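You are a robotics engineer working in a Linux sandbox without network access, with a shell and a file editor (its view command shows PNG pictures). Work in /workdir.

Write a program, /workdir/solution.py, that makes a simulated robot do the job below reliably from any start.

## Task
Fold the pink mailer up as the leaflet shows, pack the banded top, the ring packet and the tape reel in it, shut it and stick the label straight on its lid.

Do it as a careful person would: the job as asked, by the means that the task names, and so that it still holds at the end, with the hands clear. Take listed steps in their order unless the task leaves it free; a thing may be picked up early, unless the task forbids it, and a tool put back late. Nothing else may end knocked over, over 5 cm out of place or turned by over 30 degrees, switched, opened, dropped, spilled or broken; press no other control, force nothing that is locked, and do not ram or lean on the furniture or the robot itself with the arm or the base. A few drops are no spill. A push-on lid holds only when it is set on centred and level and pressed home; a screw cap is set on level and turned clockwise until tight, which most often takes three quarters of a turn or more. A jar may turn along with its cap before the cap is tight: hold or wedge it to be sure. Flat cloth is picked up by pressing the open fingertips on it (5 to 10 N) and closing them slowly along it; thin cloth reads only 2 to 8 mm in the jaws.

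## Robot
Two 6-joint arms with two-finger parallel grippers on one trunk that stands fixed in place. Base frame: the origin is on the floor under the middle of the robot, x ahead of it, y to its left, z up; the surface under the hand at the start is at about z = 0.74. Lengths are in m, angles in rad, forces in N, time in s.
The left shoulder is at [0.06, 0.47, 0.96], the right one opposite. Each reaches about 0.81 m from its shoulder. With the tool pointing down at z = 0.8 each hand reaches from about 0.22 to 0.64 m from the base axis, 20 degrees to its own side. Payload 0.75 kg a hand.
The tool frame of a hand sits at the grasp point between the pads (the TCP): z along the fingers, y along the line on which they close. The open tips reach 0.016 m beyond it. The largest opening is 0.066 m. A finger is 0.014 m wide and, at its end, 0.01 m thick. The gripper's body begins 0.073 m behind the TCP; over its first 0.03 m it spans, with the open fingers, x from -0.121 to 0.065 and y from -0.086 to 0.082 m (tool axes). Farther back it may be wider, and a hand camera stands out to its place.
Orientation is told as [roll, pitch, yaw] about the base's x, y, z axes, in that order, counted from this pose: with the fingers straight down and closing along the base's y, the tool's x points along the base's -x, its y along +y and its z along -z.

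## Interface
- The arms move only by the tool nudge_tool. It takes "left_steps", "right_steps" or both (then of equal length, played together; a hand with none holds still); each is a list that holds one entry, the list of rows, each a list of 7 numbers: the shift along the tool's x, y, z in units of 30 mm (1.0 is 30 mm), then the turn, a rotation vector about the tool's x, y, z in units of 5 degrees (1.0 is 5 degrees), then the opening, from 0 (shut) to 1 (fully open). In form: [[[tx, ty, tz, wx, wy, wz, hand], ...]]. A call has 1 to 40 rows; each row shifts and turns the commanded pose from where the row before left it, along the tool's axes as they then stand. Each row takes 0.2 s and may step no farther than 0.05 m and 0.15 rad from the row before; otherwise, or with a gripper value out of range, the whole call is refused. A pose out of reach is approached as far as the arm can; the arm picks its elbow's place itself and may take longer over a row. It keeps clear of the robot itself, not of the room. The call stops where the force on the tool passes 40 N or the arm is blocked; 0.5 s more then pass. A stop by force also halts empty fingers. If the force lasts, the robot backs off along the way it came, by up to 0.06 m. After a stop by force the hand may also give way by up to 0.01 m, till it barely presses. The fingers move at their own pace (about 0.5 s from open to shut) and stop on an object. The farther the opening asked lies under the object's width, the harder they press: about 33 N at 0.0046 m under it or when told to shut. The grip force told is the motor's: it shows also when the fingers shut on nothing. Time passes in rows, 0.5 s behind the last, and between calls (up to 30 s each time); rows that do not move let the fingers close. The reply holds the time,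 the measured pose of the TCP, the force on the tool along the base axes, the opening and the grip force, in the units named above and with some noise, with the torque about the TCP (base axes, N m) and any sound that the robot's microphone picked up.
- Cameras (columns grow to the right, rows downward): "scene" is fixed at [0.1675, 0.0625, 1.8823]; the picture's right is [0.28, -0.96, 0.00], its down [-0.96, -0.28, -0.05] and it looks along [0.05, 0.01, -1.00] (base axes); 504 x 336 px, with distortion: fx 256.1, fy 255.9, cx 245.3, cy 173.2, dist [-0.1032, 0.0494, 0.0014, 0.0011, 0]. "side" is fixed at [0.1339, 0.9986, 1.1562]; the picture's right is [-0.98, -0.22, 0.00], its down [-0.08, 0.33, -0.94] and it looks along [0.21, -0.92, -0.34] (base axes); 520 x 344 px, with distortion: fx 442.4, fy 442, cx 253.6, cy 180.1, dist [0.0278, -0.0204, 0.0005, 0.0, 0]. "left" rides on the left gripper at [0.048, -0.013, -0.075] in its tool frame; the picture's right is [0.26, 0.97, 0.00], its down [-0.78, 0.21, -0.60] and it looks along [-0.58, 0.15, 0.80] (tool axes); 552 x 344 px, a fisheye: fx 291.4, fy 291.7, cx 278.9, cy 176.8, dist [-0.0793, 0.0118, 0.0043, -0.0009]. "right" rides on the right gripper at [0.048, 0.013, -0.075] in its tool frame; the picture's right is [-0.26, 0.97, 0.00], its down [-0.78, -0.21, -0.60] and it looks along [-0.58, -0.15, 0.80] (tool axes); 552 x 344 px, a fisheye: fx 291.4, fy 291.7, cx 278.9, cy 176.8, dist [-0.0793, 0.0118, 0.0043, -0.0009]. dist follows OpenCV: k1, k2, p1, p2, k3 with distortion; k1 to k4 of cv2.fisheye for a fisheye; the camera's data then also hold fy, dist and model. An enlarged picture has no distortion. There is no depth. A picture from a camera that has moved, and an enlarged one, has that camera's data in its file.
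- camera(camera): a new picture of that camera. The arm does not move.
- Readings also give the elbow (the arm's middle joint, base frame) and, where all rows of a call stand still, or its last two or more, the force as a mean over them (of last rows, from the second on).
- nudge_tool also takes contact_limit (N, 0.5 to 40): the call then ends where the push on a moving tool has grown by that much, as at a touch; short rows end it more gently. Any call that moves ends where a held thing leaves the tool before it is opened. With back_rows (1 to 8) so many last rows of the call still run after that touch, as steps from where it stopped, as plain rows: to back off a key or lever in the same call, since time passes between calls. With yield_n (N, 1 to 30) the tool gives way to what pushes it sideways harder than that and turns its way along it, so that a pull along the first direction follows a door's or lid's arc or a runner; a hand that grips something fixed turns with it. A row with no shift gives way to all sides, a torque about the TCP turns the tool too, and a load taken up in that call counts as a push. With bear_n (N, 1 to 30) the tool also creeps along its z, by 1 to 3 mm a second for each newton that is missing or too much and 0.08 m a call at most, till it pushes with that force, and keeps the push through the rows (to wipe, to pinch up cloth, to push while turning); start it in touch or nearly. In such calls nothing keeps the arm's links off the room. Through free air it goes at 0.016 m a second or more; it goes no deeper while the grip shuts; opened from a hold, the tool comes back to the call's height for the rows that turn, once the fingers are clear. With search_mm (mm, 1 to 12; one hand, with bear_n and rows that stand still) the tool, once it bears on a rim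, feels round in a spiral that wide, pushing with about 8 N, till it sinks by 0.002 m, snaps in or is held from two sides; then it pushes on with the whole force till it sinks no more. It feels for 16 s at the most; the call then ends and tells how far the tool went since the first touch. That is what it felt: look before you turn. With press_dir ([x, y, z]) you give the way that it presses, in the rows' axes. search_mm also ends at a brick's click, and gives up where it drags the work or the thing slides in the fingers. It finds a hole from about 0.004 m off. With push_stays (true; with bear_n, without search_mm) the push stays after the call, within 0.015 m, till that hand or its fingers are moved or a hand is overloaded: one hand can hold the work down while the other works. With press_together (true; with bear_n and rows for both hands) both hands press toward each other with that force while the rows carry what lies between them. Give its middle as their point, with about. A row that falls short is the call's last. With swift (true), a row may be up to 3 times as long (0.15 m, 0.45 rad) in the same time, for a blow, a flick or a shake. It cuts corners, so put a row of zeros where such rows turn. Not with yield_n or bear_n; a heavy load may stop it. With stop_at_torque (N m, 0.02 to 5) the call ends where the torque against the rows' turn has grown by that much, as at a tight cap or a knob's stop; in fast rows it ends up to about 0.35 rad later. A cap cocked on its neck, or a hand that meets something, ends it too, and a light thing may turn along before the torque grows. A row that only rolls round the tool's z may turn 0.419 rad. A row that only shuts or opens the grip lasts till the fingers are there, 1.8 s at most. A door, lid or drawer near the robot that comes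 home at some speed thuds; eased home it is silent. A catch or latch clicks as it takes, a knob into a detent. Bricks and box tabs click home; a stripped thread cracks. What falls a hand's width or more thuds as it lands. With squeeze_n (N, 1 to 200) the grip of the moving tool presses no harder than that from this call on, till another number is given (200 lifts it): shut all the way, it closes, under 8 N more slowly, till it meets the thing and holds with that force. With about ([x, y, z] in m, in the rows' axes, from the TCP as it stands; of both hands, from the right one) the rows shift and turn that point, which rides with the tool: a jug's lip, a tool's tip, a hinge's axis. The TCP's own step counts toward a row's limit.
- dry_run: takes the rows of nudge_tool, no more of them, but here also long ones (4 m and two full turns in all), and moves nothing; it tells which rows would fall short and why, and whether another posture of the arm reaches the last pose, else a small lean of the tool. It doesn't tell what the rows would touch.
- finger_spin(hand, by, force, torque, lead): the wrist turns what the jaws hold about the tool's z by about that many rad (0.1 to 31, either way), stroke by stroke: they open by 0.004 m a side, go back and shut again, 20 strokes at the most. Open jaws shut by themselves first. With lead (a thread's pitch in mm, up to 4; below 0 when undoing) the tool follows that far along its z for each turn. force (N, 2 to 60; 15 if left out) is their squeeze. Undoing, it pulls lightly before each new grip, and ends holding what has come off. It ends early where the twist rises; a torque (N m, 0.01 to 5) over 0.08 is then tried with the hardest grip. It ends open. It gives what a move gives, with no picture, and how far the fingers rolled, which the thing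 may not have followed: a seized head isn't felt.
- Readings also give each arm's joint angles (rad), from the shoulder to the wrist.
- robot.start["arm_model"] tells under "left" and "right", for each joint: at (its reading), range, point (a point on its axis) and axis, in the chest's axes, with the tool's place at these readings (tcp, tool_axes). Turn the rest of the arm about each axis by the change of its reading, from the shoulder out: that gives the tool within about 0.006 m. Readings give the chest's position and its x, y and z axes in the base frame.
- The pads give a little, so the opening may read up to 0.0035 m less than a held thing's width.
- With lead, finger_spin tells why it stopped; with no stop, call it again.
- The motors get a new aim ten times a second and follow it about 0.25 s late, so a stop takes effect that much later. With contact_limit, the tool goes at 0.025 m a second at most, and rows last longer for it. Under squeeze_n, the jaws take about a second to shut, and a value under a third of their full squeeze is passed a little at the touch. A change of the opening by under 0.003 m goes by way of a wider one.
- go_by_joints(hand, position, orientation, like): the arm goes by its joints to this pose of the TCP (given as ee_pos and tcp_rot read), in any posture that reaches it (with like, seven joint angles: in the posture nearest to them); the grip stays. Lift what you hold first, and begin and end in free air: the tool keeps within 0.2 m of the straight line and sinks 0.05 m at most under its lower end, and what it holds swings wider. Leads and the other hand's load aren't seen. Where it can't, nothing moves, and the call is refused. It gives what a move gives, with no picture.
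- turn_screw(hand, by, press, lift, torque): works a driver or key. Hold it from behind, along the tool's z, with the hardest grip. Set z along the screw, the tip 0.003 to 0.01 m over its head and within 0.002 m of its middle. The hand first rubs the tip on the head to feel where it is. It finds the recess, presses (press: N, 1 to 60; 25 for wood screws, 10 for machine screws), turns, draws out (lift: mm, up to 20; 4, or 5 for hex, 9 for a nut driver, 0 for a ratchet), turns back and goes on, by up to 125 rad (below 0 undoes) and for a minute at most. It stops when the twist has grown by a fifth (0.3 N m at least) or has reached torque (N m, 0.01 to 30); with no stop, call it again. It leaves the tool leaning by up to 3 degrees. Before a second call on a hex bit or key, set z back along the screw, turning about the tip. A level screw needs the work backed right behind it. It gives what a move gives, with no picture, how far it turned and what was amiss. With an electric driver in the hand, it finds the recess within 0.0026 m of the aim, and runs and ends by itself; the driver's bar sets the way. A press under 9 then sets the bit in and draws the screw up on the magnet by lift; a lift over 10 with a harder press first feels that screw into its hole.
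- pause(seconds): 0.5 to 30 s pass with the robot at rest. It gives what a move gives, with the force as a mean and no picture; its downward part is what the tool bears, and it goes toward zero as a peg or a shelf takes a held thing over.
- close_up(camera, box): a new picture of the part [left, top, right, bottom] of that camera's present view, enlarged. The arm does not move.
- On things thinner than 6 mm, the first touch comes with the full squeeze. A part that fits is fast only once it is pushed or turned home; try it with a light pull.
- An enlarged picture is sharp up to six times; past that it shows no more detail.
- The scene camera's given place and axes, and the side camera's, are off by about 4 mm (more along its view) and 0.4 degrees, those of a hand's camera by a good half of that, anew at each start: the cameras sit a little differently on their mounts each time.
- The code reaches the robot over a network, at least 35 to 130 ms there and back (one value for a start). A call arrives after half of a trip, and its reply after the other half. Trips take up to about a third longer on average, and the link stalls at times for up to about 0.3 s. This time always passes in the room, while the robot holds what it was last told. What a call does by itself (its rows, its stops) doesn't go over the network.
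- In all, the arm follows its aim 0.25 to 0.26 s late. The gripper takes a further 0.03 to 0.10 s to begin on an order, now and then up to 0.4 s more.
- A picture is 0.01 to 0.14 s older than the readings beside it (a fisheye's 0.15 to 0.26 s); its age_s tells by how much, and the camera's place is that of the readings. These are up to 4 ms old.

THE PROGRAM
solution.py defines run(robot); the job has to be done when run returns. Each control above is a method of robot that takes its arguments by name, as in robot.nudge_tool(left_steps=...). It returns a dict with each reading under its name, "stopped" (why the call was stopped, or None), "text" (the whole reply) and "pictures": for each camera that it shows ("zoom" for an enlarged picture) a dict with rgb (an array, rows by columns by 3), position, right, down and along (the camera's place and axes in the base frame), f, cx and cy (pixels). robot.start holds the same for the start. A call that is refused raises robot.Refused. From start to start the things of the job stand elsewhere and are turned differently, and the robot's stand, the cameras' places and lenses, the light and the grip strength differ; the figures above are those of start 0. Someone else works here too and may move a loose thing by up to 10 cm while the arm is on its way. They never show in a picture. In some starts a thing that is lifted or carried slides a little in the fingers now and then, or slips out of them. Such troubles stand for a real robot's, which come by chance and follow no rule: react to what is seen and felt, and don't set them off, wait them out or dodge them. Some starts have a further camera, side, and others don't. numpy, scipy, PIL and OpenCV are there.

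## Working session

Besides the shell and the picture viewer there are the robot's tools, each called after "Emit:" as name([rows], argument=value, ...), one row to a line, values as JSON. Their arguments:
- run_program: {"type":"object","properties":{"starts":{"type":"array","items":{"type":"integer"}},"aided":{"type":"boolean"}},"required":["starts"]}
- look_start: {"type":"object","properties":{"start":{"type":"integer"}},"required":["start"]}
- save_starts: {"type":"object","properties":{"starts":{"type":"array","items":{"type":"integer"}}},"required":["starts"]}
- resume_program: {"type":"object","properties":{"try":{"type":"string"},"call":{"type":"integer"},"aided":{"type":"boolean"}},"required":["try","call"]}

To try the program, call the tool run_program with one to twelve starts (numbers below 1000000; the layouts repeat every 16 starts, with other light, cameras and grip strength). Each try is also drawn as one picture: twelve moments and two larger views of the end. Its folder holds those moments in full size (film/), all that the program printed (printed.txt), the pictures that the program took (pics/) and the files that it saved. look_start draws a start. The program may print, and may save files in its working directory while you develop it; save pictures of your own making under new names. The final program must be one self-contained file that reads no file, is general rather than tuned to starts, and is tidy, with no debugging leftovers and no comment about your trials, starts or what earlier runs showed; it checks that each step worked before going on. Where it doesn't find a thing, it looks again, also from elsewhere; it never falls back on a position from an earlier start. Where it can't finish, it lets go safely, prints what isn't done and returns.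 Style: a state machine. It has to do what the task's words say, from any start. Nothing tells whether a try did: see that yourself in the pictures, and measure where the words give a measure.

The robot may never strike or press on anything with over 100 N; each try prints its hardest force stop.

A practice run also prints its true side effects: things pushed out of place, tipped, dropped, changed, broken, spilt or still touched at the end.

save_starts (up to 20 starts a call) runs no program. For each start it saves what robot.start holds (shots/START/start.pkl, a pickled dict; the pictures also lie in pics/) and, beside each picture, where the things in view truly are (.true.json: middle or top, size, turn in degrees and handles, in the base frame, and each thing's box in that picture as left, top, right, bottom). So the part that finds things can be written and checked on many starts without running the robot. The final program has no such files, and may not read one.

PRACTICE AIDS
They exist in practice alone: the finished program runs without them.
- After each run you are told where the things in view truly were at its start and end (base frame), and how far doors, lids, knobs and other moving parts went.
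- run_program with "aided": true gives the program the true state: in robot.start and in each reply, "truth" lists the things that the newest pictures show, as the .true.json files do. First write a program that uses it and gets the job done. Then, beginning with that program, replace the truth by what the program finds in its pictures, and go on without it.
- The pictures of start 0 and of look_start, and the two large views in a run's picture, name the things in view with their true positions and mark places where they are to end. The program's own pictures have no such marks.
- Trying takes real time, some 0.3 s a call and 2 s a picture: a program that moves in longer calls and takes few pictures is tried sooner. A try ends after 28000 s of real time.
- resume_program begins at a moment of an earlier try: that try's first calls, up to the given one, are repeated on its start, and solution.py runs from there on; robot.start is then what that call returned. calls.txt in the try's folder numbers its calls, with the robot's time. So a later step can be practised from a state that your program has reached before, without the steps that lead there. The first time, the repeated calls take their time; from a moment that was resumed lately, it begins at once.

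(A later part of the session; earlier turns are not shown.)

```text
truly, parts that move: pink mailer back wall turns from 90 (shut) to 0 (open) degrees: -0 at the start, -0.6 to 130.6 on the way, 83.5 at the end; pink mailer right back ear turns from 90 (shut) to 0 (open) degrees: 0 at the start, -14.9 to 153.9 on the way, 69.1 at the end; pink mailer right outer wall turns from 90 (shut) to 0 (open) degrees: -0 at the start, -0.2 to 22.7 on the way, 3.8 at the end; pink mailer front wall turns from 90 (shut) to 0 (open) degrees: -0 at the start, -0 to 139.1 on the way, 82.9 at the end; pink mailer left back ear turns from 90 (shut) to 0 (open) degrees: 0 at the start, -44.3 to 0.7 on the way, -19.3 at the end; pink mailer lid turns from 90 (shut) to 0 (open) degrees: -0 at the start, -0.3 to 9.8 on the way, 1.2 at the end; pink mailer left outer wall turns from 90 (shut) to 0 (open) degrees: -0 at the start, -4.3 to 3.6 on the way, 0 at the end; pink mailer right front ear turns from 90 (shut) to 0 (open) degrees: -0 at the start, -6 to 158.8 on the way, 85.2 at the end
Stopped: the tab of the left side wall did not click. Not done: fold the mailer up; pack the banded top; pack the ring packet; pack the tape reel; shut the lid; stick the label on.

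start 51: the program ran to its end; ended at 768 s after 363 calls; force stops 0; side effects: none; picture: runs/096_start51/film.png
truly, at the start (base frame, m): pink mailer middle [0.327, -0.014, 0.741], turned -125.0 degrees; banded top middle [0.421, 0.355, 0.757], turned -90.0 degrees; pink mailer inside top [0.33, -0.016, 0.743], turned -125.0 degrees; ring packet middle [0.439, 0.491, 0.748], turned -4.0 degrees; tape reel middle [0.275, 0.341, 0.757], turned -94.0 degrees; label middle [0.325, -0.325, 0.815], turned -90.0 degrees; small green board middle [0.352, 0.36, 0.744], turned -94.0 degrees; pink mailer front wall middle [0.257, 0.035, 0.741], turned to -0.0 degrees (shut 90.0, open 0.0); pink mailer right front ear middle [0.2, -0.048, 0.741], turned to -0.0 degrees (shut 90.0, open 0.0); pink mailer right outer wall middle [0.258, -0.112, 0.741], turned to -0.0 degrees (shut 90.0, open 0.0); pink mailer back wall middle [0.397, -0.063, 0.741], turned to -0.0 degrees (shut 90.0, open 0.0); pink mailer left front ear middle [0.317, 0.118, 0.741], turned to -0.0 degrees (shut 90.0, open 0.0); pink mailer left inner wall middle [0.442, 0.149, 0.741], turned to 0.0 degrees (shut 90.0, open 0.0); pink mailer right wall top middle [0.235, -0.144, 0.741], turned to 0.0 degrees (shut 90.0, open 0.0); pink mailer right back ear middle [0.337, -0.145, 0.741], turned to 0.0 degrees (shut 90.0, open 0.0); pink mailer left outer wall middle [0.396, 0.084, 0.741], turned to -0.0 degrees (shut 90.0, open 0.0)
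truly, at the end (base frame, m): pink mailer middle [0.421, -0.001, 0.742], turned -87.0 degrees; banded top middle [0.421, 0.355, 0.757], turned -90.0 degrees; pink mailer inside top [0.425, -0.001, 0.743], turned -87.0 degrees; ring packet middle [0.439, 0.491, 0.748], turned -4.0 degrees; tape reel middle [0.275, 0.341, 0.757], turned -94.0 degrees; label middle [0.325, -0.325, 0.815], turned -90.0 degrees; label feeder middle [0.365, -0.325, 0.777], turned -90.0 degrees; small green board middle [0.352, 0.36, 0.744], turned -94.0 degrees; pink mailer left inner wall middle [0.41, 0.193, 0.759], turned to 30.1 degrees (shut 90.0, open 0.0); pink mailer right inner wall middle [0.432, -0.2, 0.742], turned to -0.1 degrees (shut 90.0, open 0.0); skirt on a hanger middle [0.548, -0.725, 1.092], turned -178.0 degrees; pink mailer left wall top middle [0.412, 0.159, 0.742], turned to -1.1 degrees (shut 90.0, open 0.0); pink mailer right wall top middle [0.43, -0.161, 0.742], turned to 1.1 degrees (shut 90.0, open 0.0); pink mailer left front ear middle [0.362, 0.097, 0.777], turned to -1.1 degrees (shut 90.0, open 0.0); pink mailer left lid wing middle [0.515, 0.103, 0.849], turned to 1.4 degrees (shut 90.0, open 0.0); pink mailer right front ear middle [0.394, -0.084, 0.779], turned to 86.6 degrees (shut 90.0, open 0.0)
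truly, parts that move: pink mailer front wall turns from 90 (shut) to 0 (open) degrees: -0 at the start, -0 to 140.6 on the way, 83.9 at the end; pink mailer right front ear turns from 90 (shut) to 0 (open) degrees: -0 at the start, -8.2 to 156.1 on the way, 86.6 at the end; pink mailer right outer wall turns from 90 (shut) to 0 (open) degrees: -0 at the start, -1.2 to 4.8 on the way, 0.1 at the end; pink mailer back wall turns from 90 (shut) to 0 (open) degrees: -0 at the start, -0.6 to 92.9 on the way, 63.8 at the end; pink mailer left front ear turns from 90 (shut) to 0 (open) degrees: -0 at the start, -8.2 to 2.5 on the way, -1.1 at the end; pink mailer left inner wall turns from 90 (shut) to 0 (open) degrees: 0 at the start, -0.4 to 89.1 on the way, 30.1 at the end; pink mailer right wall top turns from 90 (shut) to 0 (open) degrees: 0 at the start, 0 to 1.2 on the way, 1.1 at the end; pink mailer right back ear turns from 90 (shut) to 0 (open) degrees: 0 at the start, -13.7 to 155.7 on the way, 70.4 at the end
Stopped: the long walls do not stay upright. Not done: fold the mailer up; pack the banded top; pack the ring packet; pack the tape reel; shut the lid; stick the label on.

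start 52: the program ran to its end; ended at 819 s after 383 calls; force stops 0; side effects: none; picture: runs/096_start52/film.png
truly, at the start (base frame, m): pink mailer middle [0.295, -0.067, 0.741], turned -112.0 degrees; banded top middle [0.434, 0.316, 0.757], turned -83.0 degrees; pink mailer inside top [0.298, -0.068, 0.743], turned -112.0 degrees; ring packet middle [0.358, 0.332, 0.757], turned -95.0 degrees; tape reel middle [0.291, 0.283, 0.757], turned -87.0 degrees; label middle [0.328, -0.437, 0.815], turned -89.0 degrees; small green board middle [0.364, 0.312, 0.744], turned -87.0 degrees; pink mailer back wall middle [0.374, -0.099, 0.741], turned to -0.0 degrees (shut 90.0, open 0.0); pink mailer right back ear middle [0.334, -0.193, 0.741], turned to 0.0 degrees (shut 90.0, open 0.0); pink mailer left inner wall middle [0.37, 0.117, 0.741], turned to 0.0 degrees (shut 90.0, open 0.0); pink mailer right outer wall middle [0.249, -0.178, 0.741], turned to -0.0 degrees (shut 90.0, open 0.0); pink mailer lid middle [0.451, -0.131, 0.741], turned to -0.0 degrees (shut 90.0, open 0.0); pink mailer left back ear middle [0.411, -0.005, 0.741], turned to 0.0 degrees (shut 90.0, open 0.0); pink mailer front wall middle [0.216, -0.035, 0.741], turned to -0.0 degrees (shut 90.0, open 0.0); pink mailer right lid wing middle [0.413, -0.222, 0.741], turned to 0.0 degrees (shut 90.0, open 0.0); pink mailer left outer wall middle [0.34, 0.044, 0.741], turned to -0.0 degrees (shut 90.0, open 0.0)
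truly, at the end (base frame, m): pink mailer middle [0.41, -0.033, 0.741], turned -85.0 degrees; banded top middle [0.434, 0.316, 0.757], turned -83.0 degrees; pink mailer inside top [0.414, -0.033, 0.743], turned -85.0 degrees; ring packet middle [0.358, 0.332, 0.757], turned -95.0 degrees; tape reel middle [0.291, 0.283, 0.757], turned -87.0 degrees; label middle [0.328, -0.437, 0.815], turned -89.0 degrees; label feeder middle [0.369, -0.437, 0.777], turned -89.0 degrees; small green board middle [0.364, 0.312, 0.744], turned -87.0 degrees; pink mailer right inner wall middle [0.426, -0.231, 0.749], turned to -0.1 degrees (shut 90.0, open 0.0); pink mailer right lid wing middle [0.48, -0.126, 0.86], turned to -0.5 degrees (shut 90.0, open 0.0); pink mailer right wall top middle [0.422, -0.192, 0.746], turned to 1.1 degrees (shut 90.0, open 0.0); pink mailer left inner wall middle [0.395, 0.144, 0.777], turned to 42.7 degrees (shut 90.0, open 0.0); pink mailer right front ear middle [0.381, -0.115, 0.78], turned to 91.0 degrees (shut 90.0, open 0.0); pink mailer right outer wall middle [0.419, -0.153, 0.744], turned to 3.5 degrees (shut 90.0, open 0.0); pink mailer left lid wing middle [0.463, 0.07, 0.86], turned to 1.3 degrees (shut 90.0, open 0.0); pink mailer right back ear middle [0.449, -0.116, 0.779], turned to 73.7 degrees (shut 90.0, open 0.0)
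truly, parts that move: pink mailer back wall turns from 90 (shut) to 0 (open) degrees: -0 at the start, -0.7 to 92.9 on the way, 83.3 at the end; pink mailer right back ear turns from 90 (shut) to 0 (open) degrees: 0 at the start, -17.5 to 156.6 on the way, 73.7 at the end; pink mailer left inner wall turns from 90 (shut) to 0 (open) degrees: 0 at the start, -0.6 to 99.5 on the way, 42.7 at the end; pink mailer right outer wall turns from 90 (shut) to 0 (open) degrees: -0 at the start, -0.6 to 21.9 on the way, 3.5 at the end; pink mailer lid turns from 90 (shut) to 0 (open) degrees: -0 at the start, -0 to 10.8 on the way, 0.7 at the end; pink mailer left back ear turns from 90 (shut) to 0 (open) degrees: 0 at the start, -44.1 to 0.1 on the way, -19.4 at the end; pink mailer front wall turns from 90 (shut) to 0 (open) degrees: -0 at the start, -0 to 139.9 on the way, 78.3 at the end; pink mailer right lid wing turns from 90 (shut) to 0 (open) degrees: 0 at the start, -9.8 to 28.4 on the way, -0.5 at the end
Stopped: the tab of the left side wall did not click. Not done: fold the mailer up; pack the banded top; pack the ring packet; pack the tape reel; shut the lid; stick the label on.

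start 53: the program ran to its end; ended at 586 s after 286 calls; force stops 1, the hardest at 44 N; side effects: none; picture: runs/096_start53/film.png
truly, at the start (base frame, m): pink mailer middle [0.334, 0.048, 0.741], turned -101.0 degrees; banded top middle [0.448, 0.372, 0.757], turned -83.0 degrees; pink mailer inside top [0.338, 0.047, 0.743], turned -101.0 degrees; ring packet middle [0.372, 0.389, 0.757], turned -95.0 degrees; tape reel middle [0.304, 0.341, 0.757], turned -87.0 degrees; label middle [0.324, -0.325, 0.815], turned -90.0 degrees; pink mailer right outer wall middle [0.31, -0.07, 0.741], turned to -0.0 degrees (shut 90.0, open 0.0); pink mailer right back ear middle [0.396, -0.068, 0.741], turned to 0.0 degrees (shut 90.0, open 0.0); pink mailer right wall top middle [0.302, -0.109, 0.741], turned to 0.0 degrees (shut 90.0, open 0.0); pink mailer back wall middle [0.418, 0.031, 0.741], turned to -0.0 degrees (shut 90.0, open 0.0); pink mailer right front ear middle [0.232, -0.035, 0.741], turned to -0.0 degrees (shut 90.0, open 0.0); pink mailer right inner wall middle [0.295, -0.147, 0.741], turned to 0.0 degrees (shut 90.0, open 0.0); pink mailer right lid wing middle [0.479, -0.082, 0.741], turned to 0.0 degrees (shut 90.0, open 0.0); pink mailer front wall middle [0.25, 0.065, 0.741], turned to -0.0 degrees (shut 90.0, open 0.0); pink mailer lid middle [0.5, 0.015, 0.741], turned to -0.0 degrees (shut 90.0, open 0.0); pink mailer left back ear middle [0.436, 0.131, 0.741], turned to 0.0 degrees (shut 90.0, open 0.0)
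truly, at the end (base frame, m): pink mailer middle [0.412, 0.002, 0.771], turned -84.0 degrees; banded top middle [0.448, 0.372, 0.757], turned -83.0 degrees; pink mailer inside top [0.416, 0.002, 0.773], turned -84.0 degrees; ring packet middle [0.372, 0.389, 0.757], turned -95.0 degrees; tape reel middle [0.304, 0.341, 0.757], turned -87.0 degrees; label middle [0.324, -0.325, 0.815], turned -90.0 degrees; label feeder middle [0.365, -0.325, 0.777], turned -90.0 degrees; small green board middle [0.378, 0.369, 0.744], turned -87.0 degrees; pink mailer left inner wall middle [0.396, 0.161, 0.765], turned to 49.5 degrees (shut 90.0, open 0.0); skirt on a hanger middle [0.548, -0.725, 1.092], turned -178.0 degrees; pink mailer right inner wall middle [0.432, -0.191, 0.742], turned to 0.9 degrees (shut 90.0, open 0.0); pink mailer right lid wing middle [0.495, -0.12, 0.852], turned to 0.5 degrees (shut 90.0, open 0.0); pink mailer left front ear middle [0.342, 0.082, 0.834], turned to -0.1 degrees (shut 90.0, open 0.0); pink mailer right wall top middle [0.428, -0.152, 0.742], turned to 1.8 degrees (shut 90.0, open 0.0); pink mailer right front ear middle [0.38, -0.093, 0.784], turned to 82.6 degrees (shut 90.0, open 0.0); pink mailer tuck flap middle [0.503, -0.051, 0.959], turned to -0.0 degrees (shut 90.0, open 0.0)
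truly, parts that move: pink mailer right outer wall turns from 90 (shut) to 0 (open) degrees: -0 at the start, -0.4 to 25.1 on the way, 15.8 at the end; pink mailer right back ear turns from 90 (shut) to 0 (open) degrees: 0 at the start, -14 to 152.9 on the way, 68.2 at the end; pink mailer right wall top turns from 90 (shut) to 0 (open) degrees: 0 at the start, 0 to 3.1 on the way, 1.8 at the end; pink mailer back wall turns from 90 (shut) to 0 (open) degrees: -0 at the start, -0.7 to 86.5 on the way, 80.3 at the end; pink mailer right front ear turns from 90 (shut) to 0 (open) degrees: -0 at the start, -8 to 156.7 on the way, 82.6 at the end; pink mailer right inner wall turns from 90 (shut) to 0 (open) degrees: 0 at the start, -0.1 to 0.9 on the way, 0.9 at the end; pink mailer right lid wing turns from 90 (shut) to 0 (open) degrees: 0 at the start, -9.4 to 28.8 on the way, 0.5 at the end; pink mailer front wall turns from 90 (shut) to 0 (open) degrees: -0 at the start, -0 to 140.5 on the way, 68.2 at the end
Stopped: the mailer does not look as it should. Not done: fold the mailer up; pack the banded top; pack the ring packet; pack the tape reel; shut the lid; stick the label on.

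start 54: the program ran to its end; ended at 1144 s after 549 calls; force stops 0; side effects: none; picture: runs/096_start54/film.png
truly, at the start (base frame, m): pink mailer middle [0.382, -0.034, 0.741], turned -126.0 degrees; banded top middle [0.478, 0.328, 0.757], turned -102.0 degrees; pink mailer inside top [0.386, -0.036, 0.743], turned -126.0 degrees; ring packet middle [0.412, 0.368, 0.757], turned -114.0 degrees; tape reel middle [0.332, 0.345, 0.757], turned -106.0 degrees; label middle [0.325, -0.375, 0.815], turned -90.0 degrees; pink mailer right front ear middle [0.255, -0.066, 0.741], turned to -0.0 degrees (shut 90.0, open 0.0); pink mailer right outer wall middle [0.312, -0.131, 0.741], turned to -0.0 degrees (shut 90.0, open 0.0); pink mailer right wall top middle [0.288, -0.163, 0.741], turned to 0.0 degrees (shut 90.0, open 0.0); pink mailer front wall middle [0.313, 0.016, 0.741], turned to -0.0 degrees (shut 90.0, open 0.0); pink mailer right inner wall middle [0.265, -0.194, 0.741], turned to 0.0 degrees (shut 90.0, open 0.0); small green board middle [0.411, 0.348, 0.744], turned -106.0 degrees; pink mailer right back ear middle [0.39, -0.165, 0.741], turned to 0.0 degrees (shut 90.0, open 0.0); pink mailer left front ear middle [0.374, 0.098, 0.741], turned to -0.0 degrees (shut 90.0, open 0.0); pink mailer back wall middle [0.452, -0.084, 0.741], turned to -0.0 degrees (shut 90.0, open 0.0); pink mailer left inner wall middle [0.499, 0.127, 0.741], turned to 0.0 degrees (shut 90.0, open 0.0)
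truly, at the end (base frame, m): pink mailer middle [0.335, 0.054, 0.741], turned -111.0 degrees; banded top middle [0.349, 0.048, 0.751], turned -111.0 degrees; pink mailer inside top [0.339, 0.053, 0.743], turned -111.0 degrees; ring packet middle [0.346, 0.049, 0.768], turned 159.0 degrees; label middle [0.325, -0.375, 0.815], turned -90.0 degrees; label feeder middle [0.365, -0.375, 0.777], turned -90.0 degrees; small green board middle [0.411, 0.348, 0.744], turned -106.0 degrees; pink mailer left wall top middle [0.364, 0.129, 0.815], turned to 84.1 degrees (shut 90.0, open 0.0); pink mailer left lid wing middle [0.355, 0.122, 0.82], turned to 93.3 degrees (shut 90.0, open 0.0); pink mailer tuck flap middle [0.277, 0.076, 0.868], turned to 38.7 degrees (shut 90.0, open 0.0); pink mailer left front ear middle [0.334, 0.141, 0.779], turned to 89.4 degrees (shut 90.0, open 0.0); pink mailer left outer wall middle [0.365, 0.132, 0.778], turned to 89.7 degrees (shut 90.0, open 0.0); pink mailer left inner wall middle [0.363, 0.126, 0.78], turned to 95.3 degrees (shut 90.0, open 0.0); pink mailer left back ear middle [0.389, 0.12, 0.776], turned to 89.4 degrees (shut 90.0, open 0.0); pink mailer lid middle [0.344, 0.051, 0.842], turned to 53.2 degrees (shut 90.0, open 0.0); pink mailer front wall middle [0.285, 0.074, 0.777], turned to 82.2 degrees (shut 90.0, open 0.0)
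truly, parts that move: pink mailer right front ear turns from 90 (shut) to 0 (open) degrees: -0 at the start, -4.5 to 157.1 on the way, 89.4 at the end; pink mailer right outer wall turns from 90 (shut) to 0 (open) degrees: -0 at the start, -0.5 to 90.5 on the way, 89.6 at the end; pink mailer right wall top turns from 90 (shut) to 0 (open) degrees: 0 at the start, 0 to 88.3 on the way, 88.2 at the end; pink mailer front wall turns from 90 (shut) to 0 (open) degrees: -0 at the start, -0 to 138.2 on the way, 82.2 at the end; pink mailer right inner wall turns from 90 (shut) to 0 (open) degrees: 0 at the start, -1 to 110.9 on the way, 91.3 at the end; pink mailer right back ear turns from 90 (shut) to 0 (open) degrees: 0 at the start, -17.6 to 153.5 on the way, 89.4 at the end; pink mailer left front ear turns from 90 (shut) to 0 (open) degrees: -0 at the start, -4.5 to 158.7 on the way, 89.4 at the end; pink mailer back wall turns from 90 (shut) to 0 (open) degrees: -0 at the start, -0.8 to 92.9 on the way, 91.1 at the end
Stopped: the lid has sprung open. Not done: shut the lid; stick the label on.

start 55: the program ran to its end; ended at 569 s after 289 calls; force stops 0; side effects: none; picture: runs/096_start55/film.png
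truly, at the start (base frame, m): pink mailer middle [0.33, -0.059, 0.741], turned -112.0 degrees; banded top middle [0.418, 0.318, 0.757], turned -94.0 degrees; pink mailer inside top [0.333, -0.061, 0.743], turned -112.0 degrees; ring packet middle [0.347, 0.349, 0.757], turned -106.0 degrees; tape reel middle [0.271, 0.314, 0.757], turned -98.0 degrees; label middle [0.275, -0.375, 0.815], turned -90.0 degrees; pink mailer back wall middle [0.409, -0.091, 0.741], turned to -0.0 degrees (shut 90.0, open 0.0); pink mailer front wall middle [0.25, -0.028, 0.741], turned to -0.0 degrees (shut 90.0, open 0.0); pink mailer right back ear middle [0.37, -0.184, 0.741], turned to 0.0 degrees (shut 90.0, open 0.0); pink mailer right outer wall middle [0.285, -0.171, 0.741], turned to -0.0 degrees (shut 90.0, open 0.0); pink mailer left back ear middle [0.445, 0.004, 0.741], turned to 0.0 degrees (shut 90.0, open 0.0); pink mailer left outer wall middle [0.374, 0.052, 0.741], turned to -0.0 degrees (shut 90.0, open 0.0); pink mailer right front ear middle [0.214, -0.123, 0.741], turned to -0.0 degrees (shut 90.0, open 0.0); pink mailer lid middle [0.487, -0.122, 0.741], turned to -0.0 degrees (shut 90.0, open 0.0); pink mailer right wall top middle [0.271, -0.208, 0.741], turned to 0.0 degrees (shut 90.0, open 0.0); pink mailer left front ear middle [0.289, 0.066, 0.741], turned to -0.0 degrees (shut 90.0, open 0.0)
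truly, at the end (base frame, m): pink mailer middle [0.42, -0.039, 0.741], turned -87.0 degrees; banded top middle [0.418, 0.318, 0.757], turned -94.0 degrees; pink mailer inside top [0.424, -0.039, 0.743], turned -87.0 degrees; ring packet middle [0.347, 0.349, 0.757], turned -106.0 degrees; tape reel middle [0.271, 0.314, 0.757], turned -98.0 degrees; label middle [0.275, -0.375, 0.815], turned -90.0 degrees; label feeder middle [0.315, -0.375, 0.777], turned -90.0 degrees; small green board middle [0.349, 0.328, 0.744], turned -98.0 degrees; pink mailer right inner wall middle [0.429, -0.238, 0.75], turned to -0.1 degrees (shut 90.0, open 0.0); pink mailer right lid wing middle [0.492, -0.135, 0.859], turned to -0.4 degrees (shut 90.0, open 0.0); pink mailer right wall top middle [0.428, -0.199, 0.747], turned to 1.1 degrees (shut 90.0, open 0.0); pink mailer right front ear middle [0.393, -0.123, 0.779], turned to 82.9 degrees (shut 90.0, open 0.0); pink mailer left inner wall middle [0.412, 0.147, 0.768], turned to 45.6 degrees (shut 90.0, open 0.0); skirt on a hanger middle [0.498, -0.775, 1.092], turned -178.0 degrees; pink mailer right outer wall middle [0.426, -0.159, 0.744], turned to 3.7 degrees (shut 90.0, open 0.0); pink mailer right back ear middle [0.458, -0.123, 0.779], turned to 74.4 degrees (shut 90.0, open 0.0)
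truly, parts that move: pink mailer back wall turns from 90 (shut) to 0 (open) degrees: -0 at the start, -0.6 to 92.9 on the way, 81.2 at the end; pink mailer front wall turns from 90 (shut) to 0 (open) degrees: -0 at the start, -0 to 141.1 on the way, 83.9 at the end; pink mailer right back ear turns from 90 (shut) to 0 (open) degrees: 0 at the start, -14.5 to 150.2 on the way, 74.4 at the end; pink mailer right outer wall turns from 90 (shut) to 0 (open) degrees: -0 at the start, -0.5 to 22.4 on the way, 3.7 at the end; pink mailer left back ear turns from 90 (shut) to 0 (open) degrees: 0 at the start, -43.5 to 0.1 on the way, -19.7 at the end; pink mailer left outer wall turns from 90 (shut) to 0 (open) degrees: -0 at the start, -7.3 to 5.7 on the way, 2.8 at the end; pink mailer right front ear turns from 90 (shut) to 0 (open) degrees: -0 at the start, -9.2 to 154.7 on the way, 82.9 at the end; pink mailer lid turns from 90 (shut) to 0 (open) degrees: -0 at the start, -0 to 9.3 on the way, 0.7 at the end
Stopped: the left side wall did not rise. Not done: fold the mailer up; pack the banded top; pack the ring packet; pack the tape reel; shut the lid; stick the label on.

start 56: the program ran to its end; ended at 810 s after 395 calls; force stops 1, the hardest at 40 N; side effects: none; picture: runs/096_start56/film.png
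truly, at the start (base frame, m): pink mailer middle [0.299, 0.013, 0.741], turned -63.0 degrees; banded top middle [0.469, 0.356, 0.757], turned -84.0 degrees; pink mailer inside top [0.302, 0.015, 0.743], turned -63.0 degrees; ring packet middle [0.396, 0.529, 0.748], turned 124.0 degrees; tape reel middle [0.325, 0.325, 0.757], turned -88.0 degrees; label middle [0.326, -0.347, 0.815], turned -88.0 degrees; pink mailer front wall middle [0.223, -0.026, 0.741], turned to -0.0 degrees (shut 90.0, open 0.0); pink mailer right front ear middle [0.27, -0.116, 0.741], turned to -0.0 degrees (shut 90.0, open 0.0); pink mailer right outer wall middle [0.354, -0.094, 0.741], turned to -0.0 degrees (shut 90.0, open 0.0); small green board middle [0.399, 0.354, 0.744], turned -88.0 degrees; pink mailer back wall middle [0.375, 0.052, 0.741], turned to -0.0 degrees (shut 90.0, open 0.0); pink mailer right back ear middle [0.42, -0.039, 0.741], turned to 0.0 degrees (shut 90.0, open 0.0); pink mailer right wall top middle [0.372, -0.129, 0.741], turned to 0.0 degrees (shut 90.0, open 0.0); pink mailer left front ear middle [0.178, 0.065, 0.741], turned to -0.0 degrees (shut 90.0, open 0.0); pink mailer left outer wall middle [0.244, 0.12, 0.741], turned to -0.0 degrees (shut 90.0, open 0.0); pink mailer left lid wing middle [0.403, 0.177, 0.741], turned to 0.0 degrees (shut 90.0, open 0.0)
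truly, at the end (base frame, m): pink mailer middle [0.492, -0.041, 0.741], turned -110.0 degrees; banded top middle [0.469, 0.356, 0.757], turned -84.0 degrees; pink mailer inside top [0.496, -0.042, 0.743], turned -110.0 degrees; ring packet middle [0.396, 0.529, 0.748], turned 124.0 degrees; tape reel middle [0.325, 0.325, 0.757], turned -88.0 degrees; label middle [0.327, -0.348, 0.815], turned -89.0 degrees; label feeder middle [0.367, -0.347, 0.777], turned -89.0 degrees; small green board middle [0.399, 0.354, 0.744], turned -88.0 degrees; pink mailer right inner wall middle [0.425, -0.228, 0.747], turned to -0.1 degrees (shut 90.0, open 0.0); pink mailer right wall top middle [0.439, -0.191, 0.744], turned to 1.0 degrees (shut 90.0, open 0.0); pink mailer right lid wing middle [0.544, -0.164, 0.853], turned to -1.7 degrees (shut 90.0, open 0.0); skirt on a hanger middle [0.548, -0.725, 1.092], turned -178.0 degrees; pink mailer right outer wall middle [0.452, -0.154, 0.743], turned to 2.2 degrees (shut 90.0, open 0.0); pink mailer right front ear middle [0.43, -0.104, 0.781], turned to 86.8 degrees (shut 90.0, open 0.0); pink mailer right back ear middle [0.502, -0.138, 0.781], turned to 68.1 degrees (shut 90.0, open 0.0)
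truly, parts that move: pink mailer front wall turns from 90 (shut) to 0 (open) degrees: -0 at the start, -0 to 140.5 on the way, 75.1 at the end; pink mailer right front ear turns from 90 (shut) to 0 (open) degrees: -0 at the start, -8.1 to 157 on the way, 86.8 at the end; pink mailer right outer wall turns from 90 (shut) to 0 (open) degrees: -0 at the start, -1.1 to 11.4 on the way, 2.2 at the end; pink mailer back wall turns from 90 (shut) to 0 (open) degrees: -0 at the start, -0.8 to 92.9 on the way, 69.8 at the end; pink mailer right back ear turns from 90 (shut) to 0 (open) degrees: 0 at the start, -16.5 to 154 on the way, 68.1 at the end; pink mailer right wall top turns from 90 (shut) to 0 (open) degrees: 0 at the start, 0 to 2.2 on the way, 1 at the end; pink mailer left front ear turns from 90 (shut) to 0 (open) degrees: -0 at the start, -8.1 to 160 on the way, 92.2 at the end; pink mailer left outer wall turns from 90 (shut) to 0 (open) degrees: -0 at the start, -1.8 to 90.2 on the way, 19.3 at the end
Stopped: the left hand cannot reach a pose it needs. Not done: fold the mailer up; pack the banded top; pack the ring packet; pack the tape reel; shut the lid; stick the label on.

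start 57: the program ran to its end; ended at 592 s after 282 calls; force stops 0; side effects: none; picture: runs/096_start57/film.png
truly, at the start (base frame, m): pink mailer middle [0.355, 0.087, 0.741], turned -82.0 degrees; banded top middle [0.426, 0.525, 0.754], turned 14.0 degrees; pink mailer inside top [0.359, 0.087, 0.743], turned -82.0 degrees; ring packet middle [0.505, 0.423, 0.757], turned -113.0 degrees; tape reel middle [0.426, 0.398, 0.757], turned -105.0 degrees; label middle [0.375, -0.325, 0.815], turned -90.0 degrees; pink mailer right front ear middle [0.285, -0.025, 0.741], turned to -0.0 degrees (shut 90.0, open 0.0); pink mailer front wall middle [0.27, 0.075, 0.741], turned to -0.0 degrees (shut 90.0, open 0.0); pink mailer right outer wall middle [0.371, -0.032, 0.741], turned to -0.0 degrees (shut 90.0, open 0.0); pink mailer right wall top middle [0.377, -0.072, 0.741], turned to 0.0 degrees (shut 90.0, open 0.0); pink mailer right inner wall middle [0.382, -0.11, 0.741], turned to 0.0 degrees (shut 90.0, open 0.0); pink mailer right back ear middle [0.452, -0.002, 0.741], turned to 0.0 degrees (shut 90.0, open 0.0); pink mailer left front ear middle [0.257, 0.176, 0.741], turned to -0.0 degrees (shut 90.0, open 0.0); pink mailer back wall middle [0.439, 0.098, 0.741], turned to -0.0 degrees (shut 90.0, open 0.0); pink mailer left outer wall middle [0.338, 0.206, 0.741], turned to -0.0 degrees (shut 90.0, open 0.0); small green board middle [0.505, 0.402, 0.744], turned -105.0 degrees
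truly, at the end (base frame, m): pink mailer middle [0.418, 0.012, 0.742], turned -87.0 degrees; banded top middle [0.426, 0.525, 0.754], turned 14.0 degrees; pink mailer inside top [0.422, 0.012, 0.743], turned -87.0 degrees; ring packet middle [0.505, 0.423, 0.757], turned -113.0 degrees; tape reel middle [0.426, 0.398, 0.757], turned -105.0 degrees; label middle [0.375, -0.325, 0.815], turned -90.0 degrees; label feeder middle [0.415, -0.325, 0.777], turned -90.0 degrees; small green board middle [0.505, 0.402, 0.744], turned -105.0 degrees; pink mailer left inner wall middle [0.407, 0.198, 0.769], turned to 41.0 degrees (shut 90.0, open 0.0); pink mailer right inner wall middle [0.43, -0.186, 0.75], turned to -0.0 degrees (shut 90.0, open 0.0); pink mailer left lid wing middle [0.478, 0.114, 0.859], turned to 1.3 degrees (shut 90.0, open 0.0); pink mailer left wall top middle [0.409, 0.171, 0.742], turned to 6.9 degrees (shut 90.0, open 0.0); pink mailer left front ear middle [0.359, 0.11, 0.776], turned to -1.2 degrees (shut 90.0, open 0.0); pink mailer right wall top middle [0.427, -0.148, 0.746], turned to 1.1 degrees (shut 90.0, open 0.0); pink mailer right lid wing middle [0.49, -0.083, 0.859], turned to 0.6 degrees (shut 90.0, open 0.0); pink mailer left outer wall middle [0.411, 0.131, 0.741], turned to -0.0 degrees (shut 90.0, open 0.0)
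truly, parts that move: pink mailer right front ear turns from 90 (shut) to 0 (open) degrees: -0 at the start, -7.7 to 158.5 on the way, 88.1 at the end; pink mailer front wall turns from 90 (shut) to 0 (open) degrees: -0 at the start, -0 to 140.4 on the way, 83.4 at the end; pink mailer right outer wall turns from 90 (shut) to 0 (open) degrees: -0 at the start, -0.5 to 21.6 on the way, 3.7 at the end; pink mailer right wall top turns from 90 (shut) to 0 (open) degrees: 0 at the start, 0 to 1.3 on the way, 1.1 at the end; pink mailer right inner wall turns from 90 (shut) to 0 (open) degrees: 0 at the start, 0 to 0.1 on the way, -0 at the end; pink mailer right back ear turns from 90 (shut) to 0 (open) degrees: 0 at the start, -14.7 to 156.2 on the way, 69.7 at the end; pink mailer left front ear turns from 90 (shut) to 0 (open) degrees: -0 at the start, -7.7 to 2.1 on the way, -1.2 at the end; pink mailer back wall turns from 90 (shut) to 0 (open) degrees: -0 at the start, -0.6 to 93 on the way, 81.2 at the end
Stopped: the left side wall did not rise. Not done: fold the mailer up; pack the banded top; pack the ring packet; pack the tape reel; shut the lid; stick the label on.

start 58: the program ran to its end; ended at 963 s after 460 calls; force stops 0; side effects: none; picture: runs/096_start58/film.png
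truly, at the start (base frame, m): pink mailer middle [0.326, 0.057, 0.741], turned -69.0 degrees; banded top middle [0.422, 0.396, 0.757], turned -81.0 degrees; pink mailer inside top [0.33, 0.059, 0.743], turned -69.0 degrees; ring packet middle [0.268, 0.511, 0.748], turned -83.0 degrees; tape reel middle [0.279, 0.359, 0.757], turned -85.0 degrees; label middle [0.274, -0.325, 0.815], turned -90.0 degrees; pink mailer front wall middle [0.247, 0.027, 0.741], turned to -0.0 degrees (shut 90.0, open 0.0); pink mailer right front ear middle [0.284, -0.068, 0.741], turned to -0.0 degrees (shut 90.0, open 0.0); pink mailer left front ear middle [0.211, 0.122, 0.741], turned to -0.0 degrees (shut 90.0, open 0.0); pink mailer right outer wall middle [0.369, -0.055, 0.741], turned to -0.0 degrees (shut 90.0, open 0.0); pink mailer back wall middle [0.406, 0.088, 0.741], turned to -0.0 degrees (shut 90.0, open 0.0); pink mailer left outer wall middle [0.283, 0.169, 0.741], turned to -0.0 degrees (shut 90.0, open 0.0); pink mailer right back ear middle [0.441, -0.007, 0.741], turned to 0.0 degrees (shut 90.0, open 0.0); pink mailer right wall top middle [0.383, -0.092, 0.741], turned to 0.0 degrees (shut 90.0, open 0.0); pink mailer left back ear middle [0.368, 0.182, 0.741], turned to 0.0 degrees (shut 90.0, open 0.0); pink mailer left wall top middle [0.269, 0.206, 0.741], turned to 0.0 degrees (shut 90.0, open 0.0)
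truly, at the end (base frame, m): pink mailer middle [0.425, 0.012, 0.742], turned -85.0 degrees; banded top middle [0.422, 0.396, 0.757], turned -81.0 degrees; pink mailer inside top [0.429, 0.013, 0.743], turned -85.0 degrees; ring packet middle [0.268, 0.511, 0.748], turned -83.0 degrees; tape reel middle [0.279, 0.359, 0.757], turned -85.0 degrees; label middle [0.274, -0.325, 0.815], turned -90.0 degrees; label feeder middle [0.315, -0.325, 0.777], turned -90.0 degrees; small green board middle [0.352, 0.39, 0.744], turned -85.0 degrees; skirt on a hanger middle [0.498, -0.725, 1.092], turned -178.0 degrees; pink mailer left inner wall middle [0.411, 0.19, 0.776], turned to 37.7 degrees (shut 90.0, open 0.0); pink mailer left lid wing middle [0.48, 0.116, 0.86], turned to 1.3 degrees (shut 90.0, open 0.0); pink mailer right inner wall middle [0.44, -0.185, 0.75], turned to -0.1 degrees (shut 90.0, open 0.0); pink mailer left wall top middle [0.412, 0.171, 0.743], turned to 26.1 degrees (shut 90.0, open 0.0); pink mailer left front ear middle [0.362, 0.109, 0.776], turned to -0.9 degrees (shut 90.0, open 0.0); pink mailer right wall top middle [0.437, -0.147, 0.746], turned to 1.0 degrees (shut 90.0, open 0.0); pink mailer right lid wing middle [0.496, -0.081, 0.86], turned to 0.3 degrees (shut 90.0, open 0.0)
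truly, parts that move: pink mailer front wall turns from 90 (shut) to 0 (open) degrees: -0 at the start, -0 to 137.1 on the way, 81.5 at the end; pink mailer right front ear turns from 90 (shut) to 0 (open) degrees: -0 at the start, -3.1 to 158.9 on the way, 87.9 at the end; pink mailer left front ear turns from 90 (shut) to 0 (open) degrees: -0 at the start, -3.1 to 1.5 on the way, -0.9 at the end; pink mailer right outer wall turns from 90 (shut) to 0 (open) degrees: -0 at the start, -0.4 to 21.2 on the way, 3.7 at the end; pink mailer back wall turns from 90 (shut) to 0 (open) degrees: -0 at the start, -0.6 to 92.9 on the way, 82.6 at the end; pink mailer left outer wall turns from 90 (shut) to 0 (open) degrees: -0 at the start, -6 to 4.9 on the way, -0 at the end; pink mailer right back ear turns from 90 (shut) to 0 (open) degrees: 0 at the start, -13.2 to 150.4 on the way, 78.6 at the end; pink mailer right wall top turns from 90 (shut) to 0 (open) degrees: 0 at the start, 0 to 1.4 on the way, 1 at the end
Stopped: the tab of the left side wall did not click. Not done: fold the mailer up; pack the banded top; pack the ring packet; pack the tape reel; shut the lid; stick the label on.

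start 59: the program ran to its end; ended at 760 s after 370 calls; force stops 0; side effects: none; picture: runs/096_start59/film.png
truly, at the start (base frame, m): pink mailer middle [0.348, -0.078, 0.741], turned -119.0 degrees; banded top middle [0.537, 0.413, 0.754], turned -3.0 degrees; pink mailer inside top [0.352, -0.08, 0.743], turned -119.0 degrees; ring packet middle [0.422, 0.336, 0.757], turned -95.0 degrees; tape reel middle [0.354, 0.288, 0.757], turned -87.0 degrees; label middle [0.325, -0.364, 0.815], turned -91.0 degrees; pink mailer front wall middle [0.274, -0.037, 0.741], turned to -0.0 degrees (shut 90.0, open 0.0); pink mailer back wall middle [0.423, -0.119, 0.741], turned to -0.0 degrees (shut 90.0, open 0.0); pink mailer left outer wall middle [0.406, 0.027, 0.741], turned to -0.0 degrees (shut 90.0, open 0.0); pink mailer left front ear middle [0.324, 0.052, 0.741], turned to -0.0 degrees (shut 90.0, open 0.0); small green board middle [0.428, 0.317, 0.744], turned -87.0 degrees; pink mailer left back ear middle [0.471, -0.03, 0.741], turned to 0.0 degrees (shut 90.0, open 0.0); pink mailer right outer wall middle [0.29, -0.183, 0.741], turned to -0.0 degrees (shut 90.0, open 0.0); pink mailer right front ear middle [0.225, -0.126, 0.741], turned to -0.0 degrees (shut 90.0, open 0.0); pink mailer left inner wall middle [0.444, 0.096, 0.741], turned to 0.0 degrees (shut 90.0, open 0.0); pink mailer left wall top middle [0.426, 0.062, 0.741], turned to 0.0 degrees (shut 90.0, open 0.0)
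truly, at the end (base frame, m): pink mailer middle [0.408, -0.039, 0.741], turned -85.0 degrees; banded top middle [0.537, 0.413, 0.754], turned -3.0 degrees; pink mailer inside top [0.412, -0.039, 0.743], turned -85.0 degrees; ring packet middle [0.422, 0.336, 0.757], turned -95.0 degrees; tape reel middle [0.354, 0.288, 0.757], turned -87.0 degrees; label middle [0.325, -0.364, 0.815], turned -91.0 degrees; label feeder middle [0.366, -0.365, 0.777], turned -91.0 degrees; small green board middle [0.428, 0.317, 0.744], turned -87.0 degrees; pink mailer right inner wall middle [0.425, -0.237, 0.748], turned to -0.1 degrees (shut 90.0, open 0.0); pink mailer right lid wing middle [0.479, -0.132, 0.86], turned to -0.1 degrees (shut 90.0, open 0.0); pink mailer right wall top middle [0.422, -0.198, 0.745], turned to 1.1 degrees (shut 90.0, open 0.0); pink mailer left inner wall middle [0.392, 0.14, 0.775], turned to 42.2 degrees (shut 90.0, open 0.0); pink mailer right front ear middle [0.38, -0.123, 0.78], turned to 86.8 degrees (shut 90.0, open 0.0); pink mailer right outer wall middle [0.418, -0.159, 0.743], turned to 2.8 degrees (shut 90.0, open 0.0); pink mailer right back ear middle [0.448, -0.122, 0.779], turned to 73.6 degrees (shut 90.0, open 0.0); pink mailer left lid wing middle [0.461, 0.065, 0.86], turned to 1.3 degrees (shut 90.0, open 0.0)
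truly, parts that move: pink mailer front wall turns from 90 (shut) to 0 (open) degrees: -0 at the start, -0 to 141.5 on the way, 78.5 at the end; pink mailer back wall turns from 90 (shut) to 0 (open) degrees: -0 at the start, -0.8 to 93 on the way, 83.3 at the end; pink mailer left outer wall turns from 90 (shut) to 0 (open) degrees: -0 at the start, -6.7 to 5.7 on the way, 0.4 at the end; pink mailer left front ear turns from 90 (shut) to 0 (open) degrees: -0 at the start, -10.2 to 89.5 on the way, 50.4 at the end; pink mailer left back ear turns from 90 (shut) to 0 (open) degrees: 0 at the start, -43 to 0.1 on the way, -18.4 at the end; pink mailer right outer wall turns from 90 (shut) to 0 (open) degrees: -0 at the start, -0.6 to 21.6 on the way, 2.8 at the end; pink mailer right front ear turns from 90 (shut) to 0 (open) degrees: -0 at the start, -10.2 to 157.7 on the way, 86.8 at the end; pink mailer left inner wall turns from 90 (shut) to 0 (open) degrees: 0 at the start, -0.3 to 100.3 on the way, 42.2 at the end
Stopped: the tab of the left side wall did not click. Not done: fold the mailer up; pack the banded top; pack the ring packet; pack the tape reel; shut the lid; stick the label on.
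```

```bash
cd /workdir; cut -c1-190 runs/096_start50/notes.txt | head -60
```

```text
== [0] t0 survey
  calibrated 12 [ 0.251 -0.002  0.45 ]
== [44] t63 make_room
  least_x 0.300 feeder -0.312 line -0.015
== [49] t74 square_up
  [51] look (0,0,0) 0.98  ||  | box(0,-4,1) y0.2 t0
  [56] look (6,-2,-1) 0.97  ||  | box(2,-4,2) y0.4 t0
  [61] look (0,1,1) 0.97  ||  | box(3,-4,2) y0.3 t0
== [61] t95 lift_walls
  [64] look (0,0,0) 0.98  ||  | box(3,-4,2) y0.3 t0
  [70] look (0,1,0) 0.98  ||  | box(3,-4,1) y0.5 t0
  [116] look (-1,2,1) 0.97 B30 || B28 F16 LI43 | box(2,-4,2) y-0.2 t0
== [116] t212 fold_back
  [117] look (0,0,0) 0.96 B30 || B28 F16 LI43 | box(2,-4,2) y-0.3 t0
  [120] look (-10,-3,-3) 0.90 B26 || B25 F17 LI42 | box(2,-3,1) y0.5 t0
  [131] look (-23,0,-9) 0.94 B66 || LI39 RW4 | box(2,-3,1) y0.4 t0
  [137] look (0,0,0) 0.98 B66 || B65 F17 LI39 | box(2,-3,2) y0.4 t0
  [147] look (-8,-4,-3) 0.97 B65 || B65 F18 LI39 | box(2,-4,2) y-0.4 t0
  [152] STOP swing_fork<overfold_back stopped in row 4 (right hand): the held thing left the tool; the commanded pose is now the measured one
  [156] look (-5,-1,-2) 0.97 B80 || B79 F18 LI39 | box(2,-3,1) y0.5 t0
== [156] t338 fold_front
  [157] look (0,0,0) 0.97 B80 || B79 F18 LI39 | box(2,-3,1) y0.4 t0
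  [160] look (-5,-2,-2) 0.97 B79 || B78 F18 LI39 | box(2,-3,2) y0.2 t0
  [168] look (6,0,2) 0.98 B78 F78 || B78 F83 LI39 | box(2,-3,2) y0.2 t0
== [168] t380 fold_ears right
  [169] look (0,0,0) 0.99 B78 F78 || B78 F83 LI39 | box(2,-3,2) y0.2 t0
== [180] t414 fold_ears left
  [185] look (-1,0,-1) 0.81 B65 F66 || LI39 RFE85 | box(2,-4,2) y-0.2 t0
  [191] look (1,1,0) 0.80 B66 F66 || B65 F66 RBE69 RFE85 | box(2,-4,1) y-0.3 t0
== [202] t463 erect_walls left flap 84
  [204] look (-12,1,6) 0.73 B66 F66 || B65 F66 RBE69 RFE85 | box(1,-4,2) y0.1 t0
  [206] look (0,1,0) 0.74 B66 F66 || B65 F66 RBE69 RFE85 | box(1,-4,2) y0.1 t0
  [209] ASIDE (1,7,0) 0.70 B66 F67 || B65 F66 RBE69 RFE85 | box(8,-6,2) y-0.1 t0
  [220] ASIDE (-1,9,1) 0.66 B85 F84 || B84 F83 RBE69 RFE85 | box(9,-5,2) y-0.7 t0
== [220] t494 raise_side left
  [222] look (0,1,0) 0.82 B85 || B84 F83 RBE69 RFE85 | box(1,-4,2) y-0.2 t0
  [231] STOP stand_flap<raise_side stopped in row 5 (left hand): the held thing left the tool; the commanded pose is now the measured one
  [235] look (2,0,0) 0.71 B85 LO30 || B84 F83 RBE69 RFE85 | box(1,-3,2) y-0.1 t0
  [237] look (2,-12,0) 0.71 B85 LO29 || B84 F83 RBE69 RFE85 | box(1,-3,2) y-0.1 t0
  [237] TROUBLE Trouble('the left side wall did not rise') raise_side:158
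      R(146,0,7) e(0,4,1) F(2,-3,22) w66 | B84 F83 RBE69 RFE85 | box(1,-3,2) y-0.1 t0
== [244] t533 raise_side left
  [245] look (1,-1,0) 0.77 B84 LO29 || LI52 RFE85 | box(0,-2,2) y-1.0 t0
  [249] look (0,1,0) 0.71 B84 LO30 || B83 F83 RBE69 RFE85 | box(1,-3,2) y-0.7 t0
  [251] look (0,-3,0) 0.71 B84 LO30 || B83 F83 RBE69 RFE85 | box(1,-3,2) y-0.8 t0
  [256] STOP stand_flap<raise_side stopped in row 18 (left hand): the held thing left the tool; the commanded pose is now the measured one
  [261] look (5,-3,-1) 0.70 B84 LO31 || B83 F83 RBE69 RFE85 | box(0,-3,2) y-0.1 t0
  [263] look (1,-11,-1) 0.70 B84 LO32 || B83 F83 RBE69 RFE85 | box(0,-3,2) y-0.1 t0
== [263] t566 roll_side left
  [272] TROUBLE Trouble('the tab of the left side wall did not click') roll_side:166
      L(-78,-14,133) e(1,2,3) F(1,1,-4) w33 R(141,2,6) e(2,5,0) F(3,-2,23) w66 | F83 LBE-19 RBE69 RFE85 | box(0,-3,2) y-0.1 t0
== [282] t610 erect_walls left flap 84
  [283] look (0,0,0) 0.77 B84 LO31 || LI53 LT4 RFE85 | box(0,-3,1) y-0.5 t0
  [287] look (0,1,0) 0.72 B83 LO31 || B83 F83 RBE69 RFE85 | box(1,-3,2) y-0.1 t0
  [289] look (0,-3,0) 0.72 B83 LO31 || B83 F83 RBE69 RFE85 | box(1,-3,2) y-0.1 t0
  [292] ASIDE (1,11,0) 0.76 B83 F84 || B83 F83 RBE69 RFE85 | box(11,-5,2) y-0.4 t0
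  [299] ASIDE (1,12,0) 0.74 B86 F83 || B84 F83 RBE69 RFE85 | box(12,-6,2) y-0.4 t0
== [299] t635 roll_side left
  [308] TROUBLE Trouble('the tab of the left side wall did not click') roll_side:166
      L(-78,-16,132) e(2,0,2) F(1,1,-5) w33 R(142,-1,6) e(-1,1,0) F(3,-4,22) w66 | F83 LBE-19 RBE69 RFE85 | box(0,-5,2) y-0.1 t0
```

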